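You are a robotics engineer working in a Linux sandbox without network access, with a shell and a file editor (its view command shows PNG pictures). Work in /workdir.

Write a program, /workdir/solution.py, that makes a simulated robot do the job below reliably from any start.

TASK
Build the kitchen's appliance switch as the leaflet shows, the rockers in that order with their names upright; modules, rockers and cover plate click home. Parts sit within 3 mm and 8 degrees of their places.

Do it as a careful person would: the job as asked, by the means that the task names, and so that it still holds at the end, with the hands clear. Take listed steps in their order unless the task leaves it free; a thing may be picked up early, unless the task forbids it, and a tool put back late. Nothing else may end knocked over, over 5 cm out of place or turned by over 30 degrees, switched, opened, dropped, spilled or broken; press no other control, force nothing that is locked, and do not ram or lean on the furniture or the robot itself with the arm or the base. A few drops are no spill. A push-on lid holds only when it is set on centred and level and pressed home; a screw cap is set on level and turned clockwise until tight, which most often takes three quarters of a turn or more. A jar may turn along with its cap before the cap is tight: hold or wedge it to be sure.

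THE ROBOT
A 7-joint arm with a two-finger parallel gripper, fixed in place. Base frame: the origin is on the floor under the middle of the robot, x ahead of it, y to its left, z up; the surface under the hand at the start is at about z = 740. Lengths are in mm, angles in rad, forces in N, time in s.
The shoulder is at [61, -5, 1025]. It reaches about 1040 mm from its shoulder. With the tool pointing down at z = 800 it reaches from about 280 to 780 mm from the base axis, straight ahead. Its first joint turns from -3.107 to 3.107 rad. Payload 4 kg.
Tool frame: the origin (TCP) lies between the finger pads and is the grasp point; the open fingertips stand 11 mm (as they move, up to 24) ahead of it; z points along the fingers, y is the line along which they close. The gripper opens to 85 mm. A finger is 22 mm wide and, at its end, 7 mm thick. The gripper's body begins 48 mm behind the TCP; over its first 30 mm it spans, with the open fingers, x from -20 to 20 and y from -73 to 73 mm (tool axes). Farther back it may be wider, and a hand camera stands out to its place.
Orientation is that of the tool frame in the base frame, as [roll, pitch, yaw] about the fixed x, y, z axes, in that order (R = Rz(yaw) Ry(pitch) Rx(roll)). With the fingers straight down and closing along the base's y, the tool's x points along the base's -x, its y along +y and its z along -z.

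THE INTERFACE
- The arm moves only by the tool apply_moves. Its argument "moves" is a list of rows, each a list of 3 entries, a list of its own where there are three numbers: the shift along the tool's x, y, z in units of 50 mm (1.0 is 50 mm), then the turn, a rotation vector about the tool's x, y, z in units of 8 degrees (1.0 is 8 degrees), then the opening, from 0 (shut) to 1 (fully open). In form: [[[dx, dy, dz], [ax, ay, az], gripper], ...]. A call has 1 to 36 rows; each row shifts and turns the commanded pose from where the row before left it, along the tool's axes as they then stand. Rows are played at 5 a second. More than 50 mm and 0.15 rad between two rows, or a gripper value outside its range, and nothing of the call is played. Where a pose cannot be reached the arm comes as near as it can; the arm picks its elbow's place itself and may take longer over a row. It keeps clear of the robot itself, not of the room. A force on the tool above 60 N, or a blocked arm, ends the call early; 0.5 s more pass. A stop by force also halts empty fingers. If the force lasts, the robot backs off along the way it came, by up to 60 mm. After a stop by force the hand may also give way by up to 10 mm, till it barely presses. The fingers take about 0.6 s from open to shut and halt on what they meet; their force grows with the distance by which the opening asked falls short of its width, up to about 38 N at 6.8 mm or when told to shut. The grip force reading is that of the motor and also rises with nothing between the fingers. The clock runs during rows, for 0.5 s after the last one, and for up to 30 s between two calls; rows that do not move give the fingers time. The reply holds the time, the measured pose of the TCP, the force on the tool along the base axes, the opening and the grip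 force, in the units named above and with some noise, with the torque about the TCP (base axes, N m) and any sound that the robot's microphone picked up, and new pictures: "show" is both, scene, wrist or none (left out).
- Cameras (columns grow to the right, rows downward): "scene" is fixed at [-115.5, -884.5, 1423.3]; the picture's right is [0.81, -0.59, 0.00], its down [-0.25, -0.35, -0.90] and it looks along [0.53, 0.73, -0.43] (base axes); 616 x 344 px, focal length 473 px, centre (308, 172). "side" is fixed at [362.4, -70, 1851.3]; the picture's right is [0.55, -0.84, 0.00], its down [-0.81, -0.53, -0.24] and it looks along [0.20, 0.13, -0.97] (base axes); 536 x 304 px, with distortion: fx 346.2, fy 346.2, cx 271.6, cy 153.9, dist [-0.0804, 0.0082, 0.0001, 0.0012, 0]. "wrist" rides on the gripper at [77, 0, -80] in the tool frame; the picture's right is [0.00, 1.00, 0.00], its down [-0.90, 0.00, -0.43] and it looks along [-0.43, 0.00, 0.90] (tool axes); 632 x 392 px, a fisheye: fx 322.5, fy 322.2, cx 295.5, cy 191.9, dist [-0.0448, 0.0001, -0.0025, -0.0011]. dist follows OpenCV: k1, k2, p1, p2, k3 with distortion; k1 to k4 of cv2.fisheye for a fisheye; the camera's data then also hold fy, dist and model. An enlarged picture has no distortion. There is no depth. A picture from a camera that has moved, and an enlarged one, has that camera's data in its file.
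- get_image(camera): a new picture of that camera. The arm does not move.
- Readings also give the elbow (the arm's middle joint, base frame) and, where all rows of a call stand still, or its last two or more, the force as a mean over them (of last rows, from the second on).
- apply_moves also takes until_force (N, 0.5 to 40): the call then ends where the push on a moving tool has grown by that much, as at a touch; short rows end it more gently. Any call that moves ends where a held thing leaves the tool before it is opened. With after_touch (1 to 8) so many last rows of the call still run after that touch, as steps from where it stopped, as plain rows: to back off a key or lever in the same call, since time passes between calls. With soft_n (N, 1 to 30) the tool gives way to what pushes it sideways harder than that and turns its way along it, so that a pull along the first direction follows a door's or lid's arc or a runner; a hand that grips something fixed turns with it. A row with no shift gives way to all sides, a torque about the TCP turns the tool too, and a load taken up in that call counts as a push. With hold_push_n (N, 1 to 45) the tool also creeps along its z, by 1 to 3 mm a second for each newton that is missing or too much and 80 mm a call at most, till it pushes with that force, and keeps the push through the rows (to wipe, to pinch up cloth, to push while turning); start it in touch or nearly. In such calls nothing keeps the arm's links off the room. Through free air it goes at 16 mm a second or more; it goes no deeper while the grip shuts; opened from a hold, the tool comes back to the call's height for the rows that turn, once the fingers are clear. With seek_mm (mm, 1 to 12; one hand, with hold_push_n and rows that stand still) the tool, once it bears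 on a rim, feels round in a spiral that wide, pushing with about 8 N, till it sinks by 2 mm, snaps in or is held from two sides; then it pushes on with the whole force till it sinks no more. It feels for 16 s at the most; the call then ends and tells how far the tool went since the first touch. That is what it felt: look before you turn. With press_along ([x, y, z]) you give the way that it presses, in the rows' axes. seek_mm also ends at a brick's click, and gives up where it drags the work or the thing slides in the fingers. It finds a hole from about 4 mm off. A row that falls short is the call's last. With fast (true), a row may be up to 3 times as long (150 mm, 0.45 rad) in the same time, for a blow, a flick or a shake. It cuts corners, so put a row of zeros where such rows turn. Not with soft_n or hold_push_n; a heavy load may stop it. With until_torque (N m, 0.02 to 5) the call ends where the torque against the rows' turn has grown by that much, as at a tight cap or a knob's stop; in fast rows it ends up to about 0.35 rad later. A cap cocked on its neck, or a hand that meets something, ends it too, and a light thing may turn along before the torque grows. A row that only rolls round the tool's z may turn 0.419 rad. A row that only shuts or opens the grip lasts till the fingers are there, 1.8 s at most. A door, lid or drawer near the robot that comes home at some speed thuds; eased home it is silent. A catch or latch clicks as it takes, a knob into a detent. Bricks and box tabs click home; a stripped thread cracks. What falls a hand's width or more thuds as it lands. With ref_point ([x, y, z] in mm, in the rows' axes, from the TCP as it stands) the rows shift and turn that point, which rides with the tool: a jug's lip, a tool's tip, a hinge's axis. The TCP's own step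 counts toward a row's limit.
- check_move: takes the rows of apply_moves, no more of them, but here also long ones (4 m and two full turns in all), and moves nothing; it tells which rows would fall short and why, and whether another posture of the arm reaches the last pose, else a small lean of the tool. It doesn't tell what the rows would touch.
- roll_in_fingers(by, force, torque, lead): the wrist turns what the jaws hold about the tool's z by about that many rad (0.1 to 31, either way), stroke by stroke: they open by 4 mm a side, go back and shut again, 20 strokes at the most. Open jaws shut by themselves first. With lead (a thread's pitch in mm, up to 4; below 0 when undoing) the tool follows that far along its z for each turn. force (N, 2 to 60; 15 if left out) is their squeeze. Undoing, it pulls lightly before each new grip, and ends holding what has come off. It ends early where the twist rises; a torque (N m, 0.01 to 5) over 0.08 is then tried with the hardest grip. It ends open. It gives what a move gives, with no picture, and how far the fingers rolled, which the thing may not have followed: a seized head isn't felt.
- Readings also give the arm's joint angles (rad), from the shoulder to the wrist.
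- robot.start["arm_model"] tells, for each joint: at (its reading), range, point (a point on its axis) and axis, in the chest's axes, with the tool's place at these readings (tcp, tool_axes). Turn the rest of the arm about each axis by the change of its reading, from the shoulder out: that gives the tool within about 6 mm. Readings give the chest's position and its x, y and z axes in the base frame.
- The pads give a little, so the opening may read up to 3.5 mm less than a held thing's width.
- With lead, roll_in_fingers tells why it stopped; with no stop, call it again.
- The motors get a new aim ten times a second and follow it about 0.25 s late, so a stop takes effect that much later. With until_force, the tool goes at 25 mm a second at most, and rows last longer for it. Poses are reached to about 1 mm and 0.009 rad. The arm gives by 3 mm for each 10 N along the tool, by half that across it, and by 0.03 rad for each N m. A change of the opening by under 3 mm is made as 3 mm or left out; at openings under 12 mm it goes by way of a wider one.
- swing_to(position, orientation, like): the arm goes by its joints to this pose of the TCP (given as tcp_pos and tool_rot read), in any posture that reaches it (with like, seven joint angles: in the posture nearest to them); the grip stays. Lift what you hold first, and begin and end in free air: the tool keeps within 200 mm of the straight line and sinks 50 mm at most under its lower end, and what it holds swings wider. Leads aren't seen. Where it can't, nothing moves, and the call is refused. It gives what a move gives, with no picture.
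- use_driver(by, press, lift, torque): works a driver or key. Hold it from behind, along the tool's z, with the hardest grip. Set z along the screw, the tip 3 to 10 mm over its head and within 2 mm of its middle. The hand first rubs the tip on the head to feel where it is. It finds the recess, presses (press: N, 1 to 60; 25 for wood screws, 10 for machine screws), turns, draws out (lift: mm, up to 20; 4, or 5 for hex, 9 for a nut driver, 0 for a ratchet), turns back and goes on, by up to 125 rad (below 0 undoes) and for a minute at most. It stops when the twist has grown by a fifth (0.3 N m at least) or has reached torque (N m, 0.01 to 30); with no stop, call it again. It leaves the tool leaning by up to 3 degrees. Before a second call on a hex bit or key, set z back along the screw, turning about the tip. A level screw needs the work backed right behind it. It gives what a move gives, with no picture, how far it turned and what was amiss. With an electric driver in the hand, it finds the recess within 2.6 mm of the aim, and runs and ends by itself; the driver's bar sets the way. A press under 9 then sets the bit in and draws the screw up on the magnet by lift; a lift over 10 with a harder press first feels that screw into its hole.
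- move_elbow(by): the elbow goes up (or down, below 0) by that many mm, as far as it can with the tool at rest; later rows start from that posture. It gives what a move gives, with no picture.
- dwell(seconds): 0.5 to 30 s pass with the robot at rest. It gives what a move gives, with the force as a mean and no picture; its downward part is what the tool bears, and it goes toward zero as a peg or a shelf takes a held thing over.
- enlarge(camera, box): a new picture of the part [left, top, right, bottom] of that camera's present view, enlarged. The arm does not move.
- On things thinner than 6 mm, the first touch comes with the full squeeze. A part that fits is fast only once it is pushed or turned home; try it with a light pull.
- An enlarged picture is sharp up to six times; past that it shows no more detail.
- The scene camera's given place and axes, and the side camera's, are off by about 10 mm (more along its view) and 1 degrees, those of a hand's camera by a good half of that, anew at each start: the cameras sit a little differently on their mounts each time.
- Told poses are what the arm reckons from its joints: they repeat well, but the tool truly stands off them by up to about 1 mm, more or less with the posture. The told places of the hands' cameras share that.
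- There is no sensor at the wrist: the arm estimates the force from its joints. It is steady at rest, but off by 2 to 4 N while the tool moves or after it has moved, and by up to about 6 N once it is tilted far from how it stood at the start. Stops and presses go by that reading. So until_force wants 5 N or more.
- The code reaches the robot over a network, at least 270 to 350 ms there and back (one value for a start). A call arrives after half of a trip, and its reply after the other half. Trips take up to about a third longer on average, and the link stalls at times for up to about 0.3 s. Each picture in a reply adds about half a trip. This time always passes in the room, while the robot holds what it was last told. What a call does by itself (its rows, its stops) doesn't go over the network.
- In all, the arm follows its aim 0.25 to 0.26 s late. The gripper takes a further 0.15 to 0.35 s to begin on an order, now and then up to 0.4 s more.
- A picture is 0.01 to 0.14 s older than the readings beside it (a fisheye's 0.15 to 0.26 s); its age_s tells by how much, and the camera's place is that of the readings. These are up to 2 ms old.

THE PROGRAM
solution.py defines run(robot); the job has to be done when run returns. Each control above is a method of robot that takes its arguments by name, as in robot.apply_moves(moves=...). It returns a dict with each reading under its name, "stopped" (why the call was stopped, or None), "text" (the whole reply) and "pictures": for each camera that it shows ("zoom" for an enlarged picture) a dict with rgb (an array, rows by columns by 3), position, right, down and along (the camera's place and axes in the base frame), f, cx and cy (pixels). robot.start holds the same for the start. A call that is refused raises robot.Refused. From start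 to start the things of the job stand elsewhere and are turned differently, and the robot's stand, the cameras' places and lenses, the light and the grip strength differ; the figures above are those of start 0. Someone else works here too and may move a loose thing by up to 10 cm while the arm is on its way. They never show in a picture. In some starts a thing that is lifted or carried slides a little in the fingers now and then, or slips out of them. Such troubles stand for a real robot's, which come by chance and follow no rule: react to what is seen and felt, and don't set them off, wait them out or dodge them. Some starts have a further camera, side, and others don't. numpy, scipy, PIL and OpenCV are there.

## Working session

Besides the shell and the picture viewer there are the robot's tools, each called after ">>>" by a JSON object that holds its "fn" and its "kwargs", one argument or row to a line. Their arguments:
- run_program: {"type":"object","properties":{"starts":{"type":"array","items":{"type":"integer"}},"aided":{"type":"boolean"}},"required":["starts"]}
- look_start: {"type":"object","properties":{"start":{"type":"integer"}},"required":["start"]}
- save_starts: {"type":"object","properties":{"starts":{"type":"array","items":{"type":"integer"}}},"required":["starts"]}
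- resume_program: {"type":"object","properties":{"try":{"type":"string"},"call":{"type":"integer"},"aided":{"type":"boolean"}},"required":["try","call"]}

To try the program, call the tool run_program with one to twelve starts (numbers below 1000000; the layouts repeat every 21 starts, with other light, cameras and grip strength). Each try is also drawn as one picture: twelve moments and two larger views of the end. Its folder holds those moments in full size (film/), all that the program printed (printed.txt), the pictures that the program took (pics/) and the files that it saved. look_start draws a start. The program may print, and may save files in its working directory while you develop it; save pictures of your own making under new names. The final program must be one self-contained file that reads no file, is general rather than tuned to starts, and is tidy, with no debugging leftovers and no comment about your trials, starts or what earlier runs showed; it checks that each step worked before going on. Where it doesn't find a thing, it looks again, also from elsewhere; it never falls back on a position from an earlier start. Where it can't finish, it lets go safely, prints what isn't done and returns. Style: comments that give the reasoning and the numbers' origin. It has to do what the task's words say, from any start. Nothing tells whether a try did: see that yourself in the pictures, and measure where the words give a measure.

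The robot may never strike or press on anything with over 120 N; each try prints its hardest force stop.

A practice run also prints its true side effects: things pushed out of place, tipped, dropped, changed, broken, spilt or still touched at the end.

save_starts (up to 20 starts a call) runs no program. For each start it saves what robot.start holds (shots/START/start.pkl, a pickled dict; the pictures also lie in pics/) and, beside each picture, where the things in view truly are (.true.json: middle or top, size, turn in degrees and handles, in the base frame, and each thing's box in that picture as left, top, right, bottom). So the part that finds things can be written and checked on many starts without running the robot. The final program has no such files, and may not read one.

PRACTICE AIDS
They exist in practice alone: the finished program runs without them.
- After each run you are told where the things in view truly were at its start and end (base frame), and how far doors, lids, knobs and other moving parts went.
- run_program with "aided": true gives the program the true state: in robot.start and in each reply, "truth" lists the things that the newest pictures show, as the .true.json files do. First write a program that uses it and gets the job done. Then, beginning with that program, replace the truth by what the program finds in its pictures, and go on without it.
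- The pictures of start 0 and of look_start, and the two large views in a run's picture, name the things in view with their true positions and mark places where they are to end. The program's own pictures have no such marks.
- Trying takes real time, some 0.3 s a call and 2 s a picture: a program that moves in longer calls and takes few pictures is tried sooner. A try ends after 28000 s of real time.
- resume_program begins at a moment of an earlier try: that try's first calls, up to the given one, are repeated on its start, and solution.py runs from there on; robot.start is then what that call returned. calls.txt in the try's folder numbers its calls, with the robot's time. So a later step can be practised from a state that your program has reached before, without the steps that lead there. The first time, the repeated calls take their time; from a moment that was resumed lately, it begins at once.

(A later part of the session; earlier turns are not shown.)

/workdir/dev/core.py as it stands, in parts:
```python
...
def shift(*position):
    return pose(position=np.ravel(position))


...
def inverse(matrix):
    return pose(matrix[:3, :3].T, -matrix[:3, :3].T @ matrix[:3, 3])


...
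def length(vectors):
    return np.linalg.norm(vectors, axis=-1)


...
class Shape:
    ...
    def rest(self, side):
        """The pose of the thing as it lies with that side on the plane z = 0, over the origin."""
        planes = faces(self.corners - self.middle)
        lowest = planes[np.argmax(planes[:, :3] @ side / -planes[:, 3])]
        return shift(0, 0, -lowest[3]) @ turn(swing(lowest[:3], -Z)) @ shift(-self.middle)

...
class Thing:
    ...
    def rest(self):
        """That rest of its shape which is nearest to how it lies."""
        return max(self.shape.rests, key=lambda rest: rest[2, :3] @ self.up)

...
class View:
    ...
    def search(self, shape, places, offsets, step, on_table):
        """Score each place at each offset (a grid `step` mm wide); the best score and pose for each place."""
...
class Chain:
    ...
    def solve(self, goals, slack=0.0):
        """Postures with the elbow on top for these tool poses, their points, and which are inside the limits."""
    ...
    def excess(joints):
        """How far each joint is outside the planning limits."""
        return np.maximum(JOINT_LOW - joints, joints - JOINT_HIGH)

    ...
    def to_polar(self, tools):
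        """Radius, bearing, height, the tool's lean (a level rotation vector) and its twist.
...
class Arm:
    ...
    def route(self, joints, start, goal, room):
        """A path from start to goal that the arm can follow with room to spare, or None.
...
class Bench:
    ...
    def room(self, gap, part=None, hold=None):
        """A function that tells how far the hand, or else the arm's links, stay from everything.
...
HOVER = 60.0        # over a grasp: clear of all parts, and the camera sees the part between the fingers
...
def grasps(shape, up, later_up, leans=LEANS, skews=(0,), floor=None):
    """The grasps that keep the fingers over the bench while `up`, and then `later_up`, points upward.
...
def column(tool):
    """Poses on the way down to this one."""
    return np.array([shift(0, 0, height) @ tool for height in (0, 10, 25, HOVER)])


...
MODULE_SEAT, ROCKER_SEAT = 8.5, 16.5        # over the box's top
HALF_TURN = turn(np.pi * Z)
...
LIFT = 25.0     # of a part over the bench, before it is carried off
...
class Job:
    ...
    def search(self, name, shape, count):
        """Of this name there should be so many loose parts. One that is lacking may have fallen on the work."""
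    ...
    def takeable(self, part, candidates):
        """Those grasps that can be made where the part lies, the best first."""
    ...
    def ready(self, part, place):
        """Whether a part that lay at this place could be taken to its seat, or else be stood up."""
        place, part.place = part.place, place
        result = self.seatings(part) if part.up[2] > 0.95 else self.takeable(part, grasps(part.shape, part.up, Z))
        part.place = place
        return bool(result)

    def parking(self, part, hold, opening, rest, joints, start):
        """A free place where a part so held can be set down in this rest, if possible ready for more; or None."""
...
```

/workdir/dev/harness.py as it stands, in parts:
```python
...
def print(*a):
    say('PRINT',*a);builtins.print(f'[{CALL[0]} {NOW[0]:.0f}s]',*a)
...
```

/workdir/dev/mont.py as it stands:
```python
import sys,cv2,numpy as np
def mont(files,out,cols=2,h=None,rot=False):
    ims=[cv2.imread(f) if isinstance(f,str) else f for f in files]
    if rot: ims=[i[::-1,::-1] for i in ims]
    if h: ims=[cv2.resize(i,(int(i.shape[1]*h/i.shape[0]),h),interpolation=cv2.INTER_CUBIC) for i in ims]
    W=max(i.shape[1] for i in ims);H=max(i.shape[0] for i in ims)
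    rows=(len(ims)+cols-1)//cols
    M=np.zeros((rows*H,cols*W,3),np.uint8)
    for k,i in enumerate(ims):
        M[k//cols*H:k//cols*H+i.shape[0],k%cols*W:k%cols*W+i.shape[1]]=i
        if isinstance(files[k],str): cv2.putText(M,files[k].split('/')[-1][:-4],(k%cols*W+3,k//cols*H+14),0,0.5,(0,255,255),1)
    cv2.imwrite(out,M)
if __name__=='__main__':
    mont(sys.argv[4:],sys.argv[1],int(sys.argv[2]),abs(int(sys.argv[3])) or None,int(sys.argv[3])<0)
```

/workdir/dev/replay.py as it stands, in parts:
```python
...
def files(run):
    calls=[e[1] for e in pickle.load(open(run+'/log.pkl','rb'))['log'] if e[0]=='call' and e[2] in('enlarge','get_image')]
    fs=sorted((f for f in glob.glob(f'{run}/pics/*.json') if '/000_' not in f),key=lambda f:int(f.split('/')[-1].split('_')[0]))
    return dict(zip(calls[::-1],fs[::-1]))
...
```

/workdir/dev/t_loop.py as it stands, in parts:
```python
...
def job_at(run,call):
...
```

View /workdir/dev/a.png

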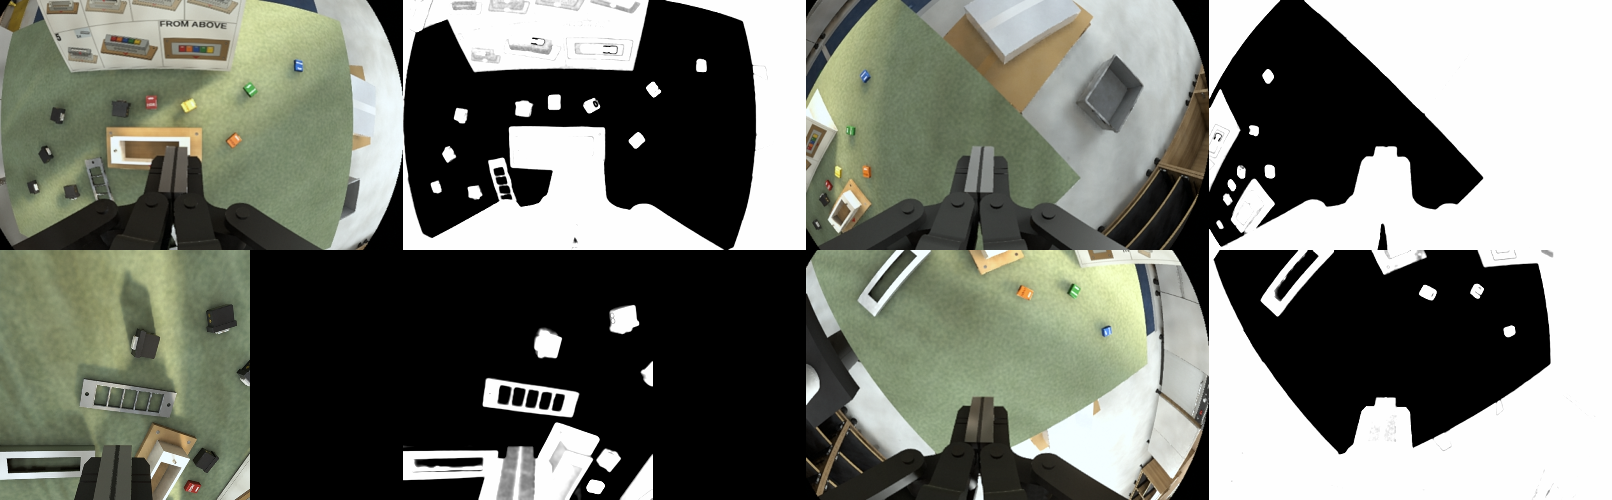

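```bash
cd /workdir; P=runs/026_start217/pics; ls $P | grep png | awk -F_ '$1>=250 && $1<=380' | tr '\n' ' '; cat dev/replay.py | head -40
```

```text
250_wrist.png 252_wrist.png 253_zoom.png 255_wrist.png 256_zoom.png 262_zoom.png 265_zoom.png 270_zoom.png 272_wrist.png 273_zoom.png 276_wrist.png 277_zoom.png 282_zoom.png 285_zoom.png 290_zoom.png 293_wrist.png 294_zoom.png 296_wrist.png 297_zoom.png 298_zoom.png 305_zoom.png 306_zoom.png 320_wrist.png 321_zoom.png 324_wrist.png 325_zoom.png 330_zoom.png 332_zoom.png 337_zoom.png 340_wrist.png 341_zoom.png 346_zoom.png 348_zoom.png 353_zoom.png 355_zoom.png 364_wrist.png 365_zoom.png 368_wrist.png 369_zoom.png 374_zoom.png 378_zoom.png """Offline replay of logged recognise/track calls."""
import pickle,sys,json,glob;sys.path.insert(0,'dev')
from core import *
from mont import mont
SH={s.name:s for s in (BOX,FRAME,MODULE,ROCKER,COVER,LEAFLET)}
import functools
@functools.cache
def files(run):
    calls=[e[1] for e in pickle.load(open(run+'/log.pkl','rb'))['log'] if e[0]=='call' and e[2] in('enlarge','get_image')]
    fs=sorted((f for f in glob.glob(f'{run}/pics/*.json') if '/000_' not in f),key=lambda f:int(f.split('/')[-1].split('_')[0]))
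    return dict(zip(calls[::-1],fs[::-1]))
def pic(run,n):
    f=files(run)[n];p=json.load(open(f));p['rgb']=cv2.imread(f[:-5]+'.png')[:,:,::-1];return p
class R:
    def __init__(s,run,D,n): s.start=dict(D['start'],pictures=dict(wrist=pic_start(run)));s.run,s.n=run,n
    def enlarge(s,**k): return dict(pictures=dict(zoom=pic(s.run,s.n)))
    def get_image(s,**k): return dict(pictures=dict(wrist=pic(s.run,s.n)))
def pic_start(run):
    p=json.load(open(f'{run}/pics/000_wrist.json'));p['rgb']=cv2.imread(f'{run}/pics/000_wrist.png')[:,:,::-1];return p
def bench(run,D,n,w):
    r=R(run,D,n);a=Arm(r);b=Bench(r,a);a.gap=w['gap'];a.tool=w['tool'];b.level,b.mount,b.doubt=w['level'],w['mount'],w['doubt']
    for sh,name,place,loose in w['things']:
        t=Thing(SH[sh],place,name);t.loose=loose;b.things.append(t)
    for sh,off in w.get('built',[]): b.things[0].shape=b.things[0].shape.joined(SH[sh],off)
    b.lacking=SH.get(w.get('lacking'))
    if w['held'] is not None: b.held,b.hold=b.things[w['held']],w['hold']
    z=b.zoom
    def zoom(*x,**k): b.last=z(*x,**k);return b.last
    b.zoom=zoom
    return b
def draw(v,shape,place,txt=''):
    im=(255*(v.rgb[:,:,::-1]/255.)**.65).astype(np.uint8).copy()
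    if place is not None:
        pts,px,nm=v.outline(shape,place);o,c=v.ridges(px,nm,4);g=(c*np.exp(-.5*(o/1.2)**2)).max(1)
        for u,k in zip(px,g): cv2.circle(im,tuple(int(a*16) for a in u),26,(0,255,0) if k>.4 else (0,0,255),-1,cv2.LINE_AA,4)
    cv2.putText(im,txt,(5,22),0,.7,(0,255,255),2);return im
def redo(run,D,e):
    b=bench(run,D,e[1],e[2])
    if e[0]=='recognise':
        t=b.recognise([SH[s] for s in e[3]],e[4]);return b,t
```

```bash
cd /workdir; cat > dev/show.py <<'E'
import sys;sys.path.insert(0,'dev')
from replay import *
run='runs/'+sys.argv[1];F=files(run)
mont([F[int(n)][:-5]+'.png' for n in sys.argv[2:]],'dev/a.png',4,330)
E
python dev/show.py 026_start217 257 278 283 290 298 303 305 310 320 321 330 338
```

```text
(no output)
```

View /workdir/dev/a.png

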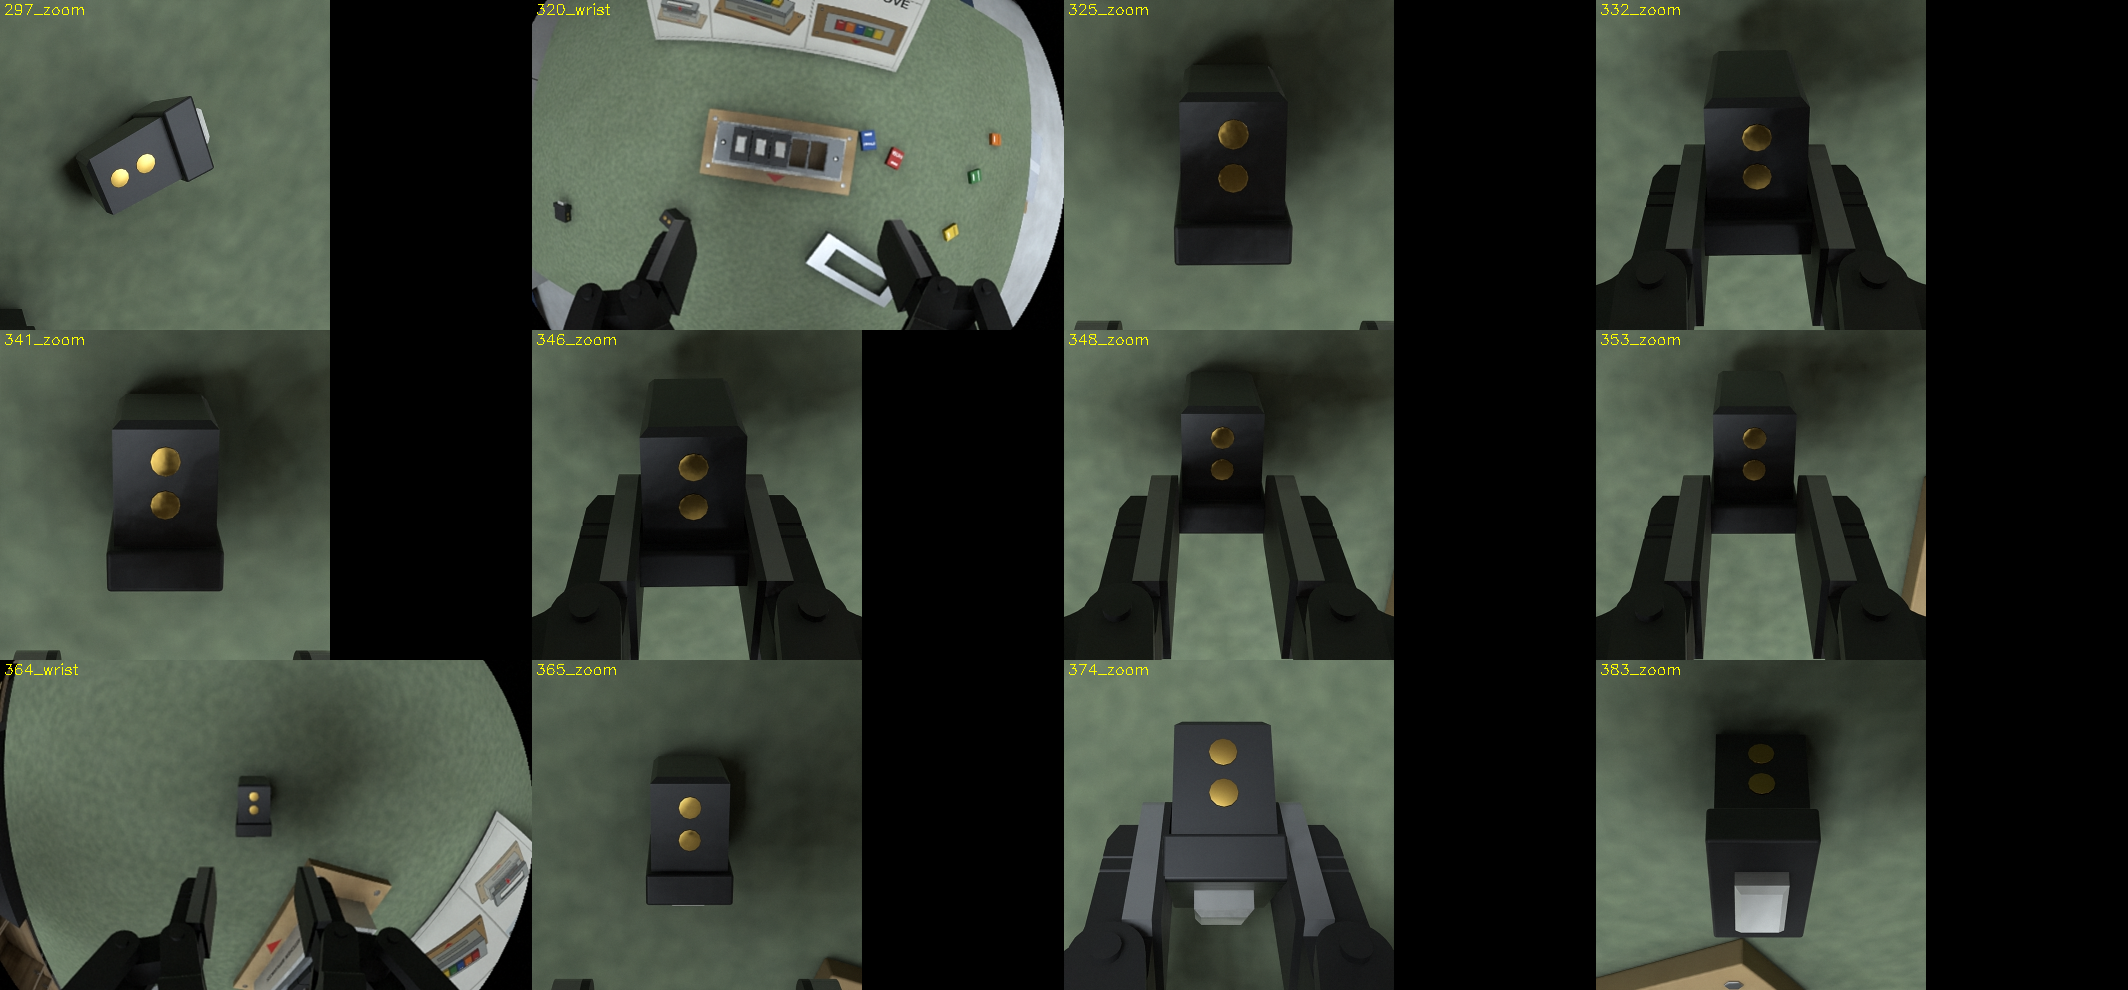

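```bash
cd /workdir; cat dev/t_loop.py; cat dev/mc.py
```

```text
import sys;sys.path.insert(0,'dev')
from dry import *
from replay import pic_start
def job_at(run,call):
    D=pickle.load(open(f'runs/{run}/log.pkl','rb'));st=dict(D['start'],pictures=dict(wrist=pic_start('runs/'+run)))
    w=[(e[3] if e[0]=='scan' else e[2]) for e in D['log'] if e[0] in('scan','track') and e[1]>call][0]
    rep=[e[4] for e in D['log'] if e[0]=='call' and e[1]<=call and 'joint angles' in e[4]][-1]
    r=Fake(dict(st));j=Job(r);b=j.bench;j.arm.note(rep);j.arm.aim=j.arm.tool;r.q=j.arm.joints;r.T=j.arm.tool
    for sh,name,place,loose in w['things']:
        t=Thing(SH[sh],place,name);t.loose=loose;b.things.append(t)
    for sh,off in w['built']: b.things[0].shape=b.things[0].shape.joined(SH[sh],off)
    b.level,b.doubt,b.bare=w['level'],1,D['bare'];j.box=b.things[0];j.anchor=j.box.place
    j.seats={'module':[shift(-50,0,MODULE_SEAT),shift(-50,0,MODULE_SEAT)@HALF_TURN]}
    return j
if __name__=='__main__':
    j=job_at('011_start4',79);b=j.bench;arm=j.arm
    part=[t for t in b.things if t.name=='module'][0];print(part.place[:3,3],arm.joints)
    for g in j.takeable(part,grasps(part.shape,part.up,Z)):
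        tool=part.place@g.tool;q=j.chain.solve(tool[None])[0][0]
        rt=arm.route(arm.joints,arm.aim,shift(0,0,HOVER)@tool,b.room(g.opening))
        lifted=shift(0,0,LIFT)@tool;jt=j.chain.solve(lifted[None])[0][0]
        pk=j.parking(part,inverse(g.tool),g.opening,part.shape.rests[0],jt,lifted)
        print(round(g.cost,2),g.width,g.opening,j.chain.to_polar(tool[None])[0].round(2),q.round(2),bool(rt),pk is not None)
"""Monte-Carlo of the planner: one part slips somewhere on its way. mc.py from to"""
import pickle,sys,time;sys.path.insert(0,'dev')
import core
from dry import *
W=pickle.load(open('dev/worlds.pkl','rb'))
STEPS=['frame']+['module']*5+[c+' rocker' for c in('red','orange','blue','green','yellow')]+['cover']
def case(seed):
    rng=np.random.default_rng(seed);n=sorted(W)[rng.integers(len(W))];st,th,bare=W[n];k=rng.integers(12)
    r=Fake(dict(st));j=Job(r);b=j.bench;b.things=[Thing(SH[s],p.copy(),name) for s,name,p in th];b.doubt=1;b.bare=bare;j.box=b.named('box')[0];j.anchor=j.box.place
    b.scan=lambda *a:None;b.track=lambda t,*a,**k:V(t);j.locate_box=lambda:None;core.label=lambda v,*a:v.t.name;j.survey=lambda *a:None;b.zoom=lambda *a:1;b.find_fallen=lambda *a:None
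    seat=lambda i:np.eye(4) if i in(0,11) else shift(WINDOWS[(i-1)%5],0,MODULE_SEAT if i<6 else ROCKER_SEAT)
    pick=lambda name:min(b.named(name),key=lambda t:length(t.middle-j.box.middle))
    for i in range(k):
        t=pick(STEPS[i]);b.forget(t);j.box.shape=j.box.shape.joined(t.shape,seat(i))
    name=STEPS[k];part=pick(name);sh=part.shape;o=part.middle
    j.seats={s:[seat(i)]+[seat(i)@HALF_TURN]*('rocker' not in s) for i,s in list(enumerate(STEPS))+[(1,'other'),(k,name)]}
    for other in b.named(name):
        if other is not part: other.name='other'
    while True:
        p=o+rng.uniform(0,.9)*(j.box.middle-o)+rng.normal(0,35,3)
        rest=sh.rests[0] if rng.random()<{MODULE:0,ROCKER:.4}.get(sh,1.1) else sh.rests[rng.integers(len(sh.rests) if sh in(MODULE,ROCKER) else 2)]
        part.place=b.resting(rest,p,rng.uniform(0,7))
        if min(t.distance(carry(part.place,sh.points)).min() for t in b.things if t is not part)>1: break
    gap=min((t.distance(carry(part.place,sh.points)).min(),t.name) for t in b.things if t is not part)
    txt=f'{seed} L{n} {name} up{part.up.round().astype(int).tolist()} r{length(part.middle[:2]-j.chain.hub[:2]):.0f} {gap[1]}:{gap[0]:.0f}'
    take,let_go=j.take,j.let_go;ev=[]
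    def t2(p,g): ev.append(p.name[:3]);r.width=g.width;take(p,g)
    def l2(h): r.width=None;let_go(h)
    j.take,j.let_go=t2,l2
    def pr(*a):
        ev.append('!'+a[0][14:])
        if len([e for e in ev if e[0]=='!'])>2 or 'be reached' in a[0]: raise KeyboardInterrupt
    core.print=pr
    return j,part,txt,ev
if __name__=='__main__':
  for seed in ([int(a) for a in sys.argv[2:]] if sys.argv[1]=='=' else range(int(sys.argv[1]),int(sys.argv[2]))):
    j,part,txt,ev=case(seed);t=time.time()
    try: j.mount(part.name,part.shape);res='ok'
    except (Trouble,KeyboardInterrupt) as e: res='FAIL'
    print(res,txt,f'cpu{time.time()-t:.0f}',*ev,flush=True)
```

```bash
cd /workdir; cat > dev/t_217.py <<'E'
import sys;sys.path.insert(0,'dev')
from t_loop import *
for call in (278,295):
    j=job_at('026_start217',call);b=j.bench;arm=j.arm
    j.seats={'module':[shift(25,0,MODULE_SEAT),shift(25,0,MODULE_SEAT)@HALF_TURN]}
    part=min([t for t in b.things if t.name=='module'],key=lambda t:length(t.middle-j.box.middle));print(call,part.place[:3,3],part.up,arm.joints)
    for g in j.takeable(part,grasps(part.shape,part.rest[2,:3],Z)):
        tool=part.place@g.tool;q=j.chain.solve(tool[None])[0][0]
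        rt=arm.route(arm.joints,arm.aim,shift(0,0,HOVER)@tool,b.room(g.opening))
        lifted=shift(0,0,LIFT)@tool;jt=j.chain.solve(lifted[None])[0][0]
        pk=j.parking(part,inverse(g.tool),g.opening,part.shape.rests[0],jt,lifted)
        print(round(g.cost,2),g.width,g.opening,j.chain.to_polar(tool[None])[0].round(2),q.round(2),bool(rt),pk is not None, pk is not None and j.ready(part,pk))
E
OMP_NUM_THREADS=1 python dev/t_217.py
```

```text
278 [465.76188129 217.89097363 760.05966952] [0.00407019 0.99249773 0.12219527] [-0.319  0.215 -0.564  1.745  0.208  0.789 -0.176]
295 [438.22701386 152.83109464 761.14860975] [1.85128342e-04 9.93284220e-01 1.15699717e-01] [ 0.333  0.522 -0.059  1.943  0.056  0.686  0.771]
```

```bash
cd /workdir; cat > dev/t_217.py <<'E'
import sys;sys.path.insert(0,'dev')
from t_loop import *
for call in (278,295):
    j=job_at('026_start217',call);b=j.bench;arm=j.arm
    part=min([t for t in b.things if t.name=='module'],key=lambda t:length(t.middle-j.box.middle));print(call,part.place[:3,3],part.up,arm.joints, b.level)
    for g in grasps(part.shape,part.rest[2,:3],Z):
        tools=column(part.place@g.tool);q,sk,met=j.chain.solve(tools,9);room=b.room(g.opening)
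        print(round(g.cost,2),g.width,g.opening,j.chain.to_polar(tools)[0].round(2),'room',room(tools,None).min().round(1),room(None,sk).min().round(),met.all(),j.chain.excess(q).max(0).round(2))
E
OMP_NUM_THREADS=1 python dev/t_217.py
```

```text
278 [465.76188129 217.89097363 760.05966952] [0.00407019 0.99249773 0.12219527] [-0.319  0.215 -0.564  1.745  0.208  0.789 -0.176] 740.2374629491883
1.52 24.0 38 [ 4.5397e+02  4.8000e-01  7.7588e+02  2.4000e-01 -3.8000e-01  5.7000e-01] room 6.6 131.0 False [-2.59 -0.37 -1.98 -0.13 -1.09  0.28 -1.11]
1.82 24.0 31 [ 4.5397e+02  4.8000e-01  7.7588e+02  2.4000e-01 -3.8000e-01  5.7000e-01] room 3.1 131.0 False [-2.59 -0.37 -1.98 -0.13 -1.09  0.28 -1.11]
1.52 24.0 38 [ 4.5397e+02  4.8000e-01  7.7588e+02  2.4000e-01 -3.8000e-01 -2.5700e+00] room 6.6 131.0 False [-2.59 -0.37 -1.98 -0.13 -1.09  0.28 -0.9 ]
1.82 24.0 31 [ 4.5397e+02  4.8000e-01  7.7588e+02  2.4000e-01 -3.8000e-01 -2.5700e+00] room 3.1 131.0 False [-2.59 -0.37 -1.98 -0.13 -1.09  0.28 -0.9 ]
1.37 24.0 38 [ 4.5289e+02  4.8000e-01  7.7453e+02  3.2000e-01 -5.1000e-01  5.7000e-01] room 6.6 82.0 False [-2.11 -0.81 -1.51 -0.06 -0.5   0.7  -0.33]
1.67 24.0 31 [ 4.5289e+02  4.8000e-01  7.7453e+02  3.2000e-01 -5.1000e-01  5.7000e-01] room 3.1 82.0 False [-2.11 -0.81 -1.51 -0.06 -0.5   0.7  -0.33]
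1.37 24.0 38 [ 4.5289e+02  4.8000e-01  7.7453e+02  3.2000e-01 -5.1000e-01 -2.5700e+00] room 6.6 82.0 False [-2.11 -0.81 -1.51 -0.06 -0.5   0.7  -1.36]
1.67 24.0 31 [ 4.5289e+02  4.8000e-01  7.7453e+02  3.2000e-01 -5.1000e-01 -2.5700e+00] room 3.1 82.0 False [-2.11 -0.81 -1.51 -0.06 -0.5   0.7  -1.36]
1.32 24.0 38 [ 4.5188e+02  4.8000e-01  7.7263e+02  4.2000e-01 -6.6000e-01  5.7000e-01] room 6.6 74.0 False [-1.97 -0.42 -1.35  0.03  0.44  0.98  0.68]
1.62 24.0 31 [ 4.5188e+02  4.8000e-01  7.7263e+02  4.2000e-01 -6.6000e-01  5.7000e-01] room 3.1 74.0 False [-1.97 -0.42 -1.35  0.03  0.44  0.98  0.68]
1.32 24.0 38 [ 4.5188e+02  4.8000e-01  7.7263e+02  4.2000e-01 -6.6000e-01 -2.5700e+00] room 6.6 74.0 False [-1.97 -0.42 -1.35  0.03  0.44  0.98 -1.74]
1.62 24.0 31 [ 4.5188e+02  4.8000e-01  7.7263e+02  4.2000e-01 -6.6000e-01 -2.5700e+00] room 3.1 74.0 False [-1.97 -0.42 -1.35  0.03  0.44  0.98 -1.74]
1.41 24.0 38 [ 4.5142e+02  4.8000e-01  7.7154e+02  4.7000e-01 -7.3000e-01  5.8000e-01] room 6.6 65.0 True [-2.34 -0.63 -2.2   0.06  0.5  -0.33  0.89]
1.71 24.0 31 [ 4.5142e+02  4.8000e-01  7.7154e+02  4.7000e-01 -7.3000e-01  5.8000e-01] room 3.1 65.0 True [-2.34 -0.63 -2.2   0.06  0.5  -0.33  0.89]
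1.41 24.0 38 [ 4.5142e+02  4.8000e-01  7.7154e+02  4.7000e-01 -7.3000e-01 -2.5700e+00] room 5.3 65.0 True [-2.34 -0.63 -2.2   0.06  0.5  -0.33 -2.25]
1.71 24.0 31 [ 4.5142e+02  4.8000e-01  7.7154e+02  4.7000e-01 -7.3000e-01 -2.5700e+00] room 3.1 65.0 True [-2.34 -0.63 -2.2   0.06  0.5  -0.33 -2.25]
1.51 24.0 38 [ 4.5103e+02  4.8000e-01  7.7036e+02  5.2000e-01 -8.0000e-01  5.8000e-01] room 6.6 50.0 True [-2.29 -0.72 -2.2   0.09  0.49 -0.44  1.02]
1.81 24.0 31 [ 4.5103e+02  4.8000e-01  7.7036e+02  5.2000e-01 -8.0000e-01  5.8000e-01] room 3.1 50.0 True [-2.29 -0.72 -2.2   0.09  0.49 -0.44  1.02]
1.51 24.0 38 [ 4.5103e+02  4.8000e-01  7.7036e+02  5.2000e-01 -8.0000e-01 -2.5700e+00] room -7.0 50.0 True [-2.29 -0.72 -2.2   0.09  0.49 -0.44 -2.12]
1.81 24.0 31 [ 4.5103e+02  4.8000e-01  7.7036e+02  5.2000e-01 -8.0000e-01 -2.5700e+00] room -7.0 50.0 True [-2.29 -0.72 -2.2   0.09  0.49 -0.44 -2.12]
1.57 24.0 38 [ 4.5081e+02  4.8000e-01  7.6962e+02  5.4000e-01 -8.5000e-01  5.8000e-01] room 6.6 40.0 True [-2.25 -0.77 -2.19  0.09  0.47 -0.5   1.1 ]
1.87 24.0 31 [ 4.5081e+02  4.8000e-01  7.6962e+02  5.4000e-01 -8.5000e-01  5.8000e-01] room 3.1 40.0 True [-2.25 -0.77 -2.19  0.09  0.47 -0.5   1.1 ]
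1.57 24.0 38 [ 4.5081e+02  4.8000e-01  7.6962e+02  5.4000e-01 -8.5000e-01 -2.5700e+00] room -14.4 40.0 True [-2.25 -0.77 -2.19  0.1   0.47 -0.5  -2.05]
1.87 24.0 31 [ 4.5081e+02  4.8000e-01  7.6962e+02  5.4000e-01 -8.5000e-01 -2.5700e+00] room -14.4 40.0 True [-2.25 -0.77 -2.19  0.1   0.47 -0.5  -2.05]
1.65 24.0 38 [ 4.5055e+02  4.8000e-01  7.6859e+02  5.8000e-01 -9.1000e-01  5.8000e-01] room 6.6 45.0 True [-2.21 -0.69 -2.19  0.1   0.41 -0.57  1.16]
1.95 24.0 31 [ 4.5055e+02  4.8000e-01  7.6859e+02  5.8000e-01 -9.1000e-01  5.8000e-01] room 3.1 45.0 True [-2.21 -0.69 -2.19  0.1   0.41 -0.57  1.16]
1.65 24.0 38 [ 4.5055e+02  4.8000e-01  7.6859e+02  5.8000e-01 -9.1000e-01 -2.5600e+00] room -24.1 45.0 True [-2.21 -0.69 -2.19  0.1   0.41 -0.57 -1.98]
1.95 24.0 31 [ 4.5055e+02  4.8000e-01  7.6859e+02  5.8000e-01 -9.1000e-01 -2.5600e+00] room -24.1 45.0 True [-2.21 -0.69 -2.19  0.1   0.41 -0.57 -1.98]
295 [438.22701386 152.83109464 761.14860975] [1.85128342e-04 9.93284220e-01 1.15699717e-01] [ 0.333  0.522 -0.059  1.943  0.056  0.686  0.771] 740.2374629491883
1.52 24.0 38 [ 4.0269e+02  3.7000e-01  7.7692e+02  3.4000e-01 -3.0000e-01  8.4000e-01] room 6.7 105.0 False [-2.34 -0.36 -2.   -0.07 -0.96  0.16 -0.63]
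1.82 24.0 31 [ 4.0269e+02  3.7000e-01  7.7692e+02  3.4000e-01 -3.0000e-01  8.4000e-01] room 3.2 105.0 False [-2.34 -0.36 -2.   -0.07 -0.96  0.16 -0.63]
1.52 24.0 38 [ 4.0269e+02  3.7000e-01  7.7692e+02  3.4000e-01 -3.0000e-01 -2.3000e+00] room 6.7 106.0 False [-2.34 -0.36 -2.   -0.07 -0.96  0.16 -1.39]
1.82 24.0 31 [ 4.0269e+02  3.7000e-01  7.7692e+02  3.4000e-01 -3.0000e-01 -2.3000e+00] room 3.2 106.0 False [-2.34 -0.36 -2.   -0.07 -0.96  0.16 -1.39]
1.37 24.0 38 [ 4.0184e+02  3.7000e-01  7.7556e+02  4.6000e-01 -4.1000e-01  8.5000e-01] room 6.7 74.0 False [-2.08 -0.45 -1.78 -0.02  0.14  0.19  0.66]
1.67 24.0 31 [ 4.0184e+02  3.7000e-01  7.7556e+02  4.6000e-01 -4.1000e-01  8.5000e-01] room 3.2 74.0 False [-2.08 -0.45 -1.78 -0.02  0.14  0.19  0.66]
1.37 24.0 38 [ 4.0184e+02  3.7000e-01  7.7556e+02  4.6000e-01 -4.1000e-01 -2.3000e+00] room 6.7 74.0 False [-2.08 -0.45 -1.79 -0.02  0.15  0.19 -1.93]
1.67 24.0 31 [ 4.0184e+02  3.7000e-01  7.7556e+02  4.6000e-01 -4.1000e-01 -2.3000e+00] room 3.2 74.0 False [-2.08 -0.45 -1.79 -0.02  0.15  0.19 -1.93]
1.32 24.0 38 [ 4.0104e+02  3.6000e-01  7.7365e+02  5.9000e-01 -5.2000e-01  8.5000e-01] room 6.7 41.0 True [-2.04 -0.57 -2.08 -0.01  0.07 -0.06  0.78]
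1.62 24.0 31 [ 4.0104e+02  3.6000e-01  7.7365e+02  5.9000e-01 -5.2000e-01  8.5000e-01] room 3.2 41.0 True [-2.04 -0.57 -2.08 -0.01  0.07 -0.06  0.78]
1.32 24.0 38 [ 4.0104e+02  3.6000e-01  7.7365e+02  5.9000e-01 -5.2000e-01 -2.2900e+00] room 6.7 41.0 True [-2.04 -0.57 -2.08 -0.01  0.07 -0.06 -2.36]
1.62 24.0 31 [ 4.0104e+02  3.6000e-01  7.7365e+02  5.9000e-01 -5.2000e-01 -2.2900e+00] room 3.2 41.0 True [-2.04 -0.57 -2.08 -0.01  0.07 -0.06 -2.36]
1.41 24.0 38 [ 4.0069e+02  3.6000e-01  7.7255e+02  6.6000e-01 -5.8000e-01  8.5000e-01] room 6.7 47.0 True [-2.01 -0.64 -2.13  0.   -0.02 -0.16  0.79]
1.71 24.0 31 [ 4.0069e+02  3.6000e-01  7.7255e+02  6.6000e-01 -5.8000e-01  8.5000e-01] room 3.2 47.0 True [-2.01 -0.64 -2.13  0.   -0.02 -0.16  0.79]
1.41 24.0 38 [ 4.0069e+02  3.6000e-01  7.7255e+02  6.6000e-01 -5.8000e-01 -2.2900e+00] room 5.5 47.0 True [-2.01 -0.64 -2.13  0.   -0.02 -0.16 -2.35]
1.71 24.0 31 [ 4.0069e+02  3.6000e-01  7.7255e+02  6.6000e-01 -5.8000e-01 -2.2900e+00] room 3.2 47.0 True [-2.01 -0.64 -2.13  0.   -0.02 -0.16 -2.35]
1.51 24.0 38 [ 4.0039e+02  3.6000e-01  7.7137e+02  7.2000e-01 -6.3000e-01  8.5000e-01] room 6.7 53.0 True [-1.96 -0.71 -2.15  0.   -0.1  -0.24  0.8 ]
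1.81 24.0 31 [ 4.0039e+02  3.6000e-01  7.7137e+02  7.2000e-01 -6.3000e-01  8.5000e-01] room 3.2 53.0 True [-1.96 -0.71 -2.15  0.   -0.1  -0.24  0.8 ]
1.51 24.0 38 [ 4.0039e+02  3.6000e-01  7.7137e+02  7.2000e-01 -6.3000e-01 -2.2900e+00] room -6.8 53.0 True [-1.96 -0.71 -2.15  0.   -0.1  -0.24 -2.34]
1.81 24.0 31 [ 4.0039e+02  3.6000e-01  7.7137e+02  7.2000e-01 -6.3000e-01 -2.2900e+00] room -6.8 53.0 True [-1.96 -0.71 -2.15  0.   -0.1  -0.24 -2.34]
1.57 24.0 38 [ 4.0022e+02  3.6000e-01  7.7063e+02  7.6000e-01 -6.7000e-01  8.5000e-01] room 6.7 42.0 True [-1.94 -0.76 -2.17  0.   -0.15 -0.29  0.8 ]
1.87 24.0 31 [ 4.0022e+02  3.6000e-01  7.7063e+02  7.6000e-01 -6.7000e-01  8.5000e-01] room 3.2 42.0 True [-1.94 -0.76 -2.17  0.   -0.15 -0.29  0.8 ]
1.57 24.0 38 [ 4.0022e+02  3.6000e-01  7.7063e+02  7.6000e-01 -6.7000e-01 -2.2900e+00] room -14.2 42.0 True [-1.94 -0.76 -2.17  0.   -0.15 -0.29 -2.34]
1.87 24.0 31 [ 4.0022e+02  3.6000e-01  7.7063e+02  7.6000e-01 -6.7000e-01 -2.2900e+00] room -14.2 42.0 True [-1.94 -0.76 -2.17  0.   -0.15 -0.29 -2.34]
1.65 24.0 38 [ 4.0001e+02  3.6000e-01  7.6960e+02  8.2000e-01 -7.1000e-01  8.5000e-01] room 6.7 45.0 True [-1.91 -0.7  -2.18 -0.01 -0.23 -0.34  0.8 ]
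1.95 24.0 31 [ 4.0001e+02  3.6000e-01  7.6960e+02  8.2000e-01 -7.1000e-01  8.5000e-01] room 3.2 45.0 True [-1.91 -0.7  -2.18 -0.01 -0.23 -0.34  0.8 ]
1.65 24.0 38 [ 4.0001e+02  3.6000e-01  7.6960e+02  8.2000e-01 -7.1000e-01 -2.2900e+00] room -23.9 45.0 True [-1.91 -0.7  -2.18 -0.01 -0.23 -0.34 -2.34]
1.95 24.0 31 [ 4.0001e+02  3.6000e-01  7.6960e+02  8.2000e-01 -7.1000e-01 -2.2900e+00] room -23.9 45.0 True [-1.91 -0.7  -2.18 -0.01 -0.23 -0.34 -2.34]
```

```bash
cd /workdir; cat > dev/t_slipstat.py <<'E'
import glob,re,collections,numpy as np
C=collections.Counter();N=0;seen=set()
for f in sorted(glob.glob('runs/*/dev.txt')):
    run=f.split('/')[1]
    if run[:3] in('024','019','020','021','017','018'): pass
    L=open(f).read().split('\n')
    if any('DROP' in l for l in L) or not any('is built' in l for l in L): continue
    N+=1;name=None;box=None;stage=None
    for i,l in enumerate(L):
        m=re.search(r"> take \['(.*)'\]",l)
        if m: name=m[1];stage='take'
        m=re.search(r"> (park|set_in)",l)
        if m: stage=m[1]
        m=re.search(r"calibrate .* level [\d.]+ \[([-\d.]+), ([-\d.]+)",l)
        if m: box=np.array([float(m[1]),float(m[2])])
        if 'PRINT' in l and ('left the tool' in l or 'slipped' in l):
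            k=[x for x in L[:i] if 'tcp' in x][-1];p=np.array(eval(re.search(r'tcp (\[.*?\])',k)[1]))
            C[name.split()[-1]]+=1
            if name in('frame','cover'): print(run,name,stage,'dist',round(np.linalg.norm(p[:2]-box)),'z',p[2])
print(N,C)
E
python dev/t_slipstat.py
```

```text
013_start10 cover park dist 307 z 790.0
013_start9 frame set_in dist 190 z 834.9
022_start116 frame set_in dist 374 z 788.2
022_start116 frame set_in dist 192 z 817.0
026_start213 cover set_in dist 294 z 896.9
026_start214 cover set_in dist 211 z 799.2
46 Counter({'module': 32, 'rocker': 8, 'cover': 3, 'frame': 3})
```

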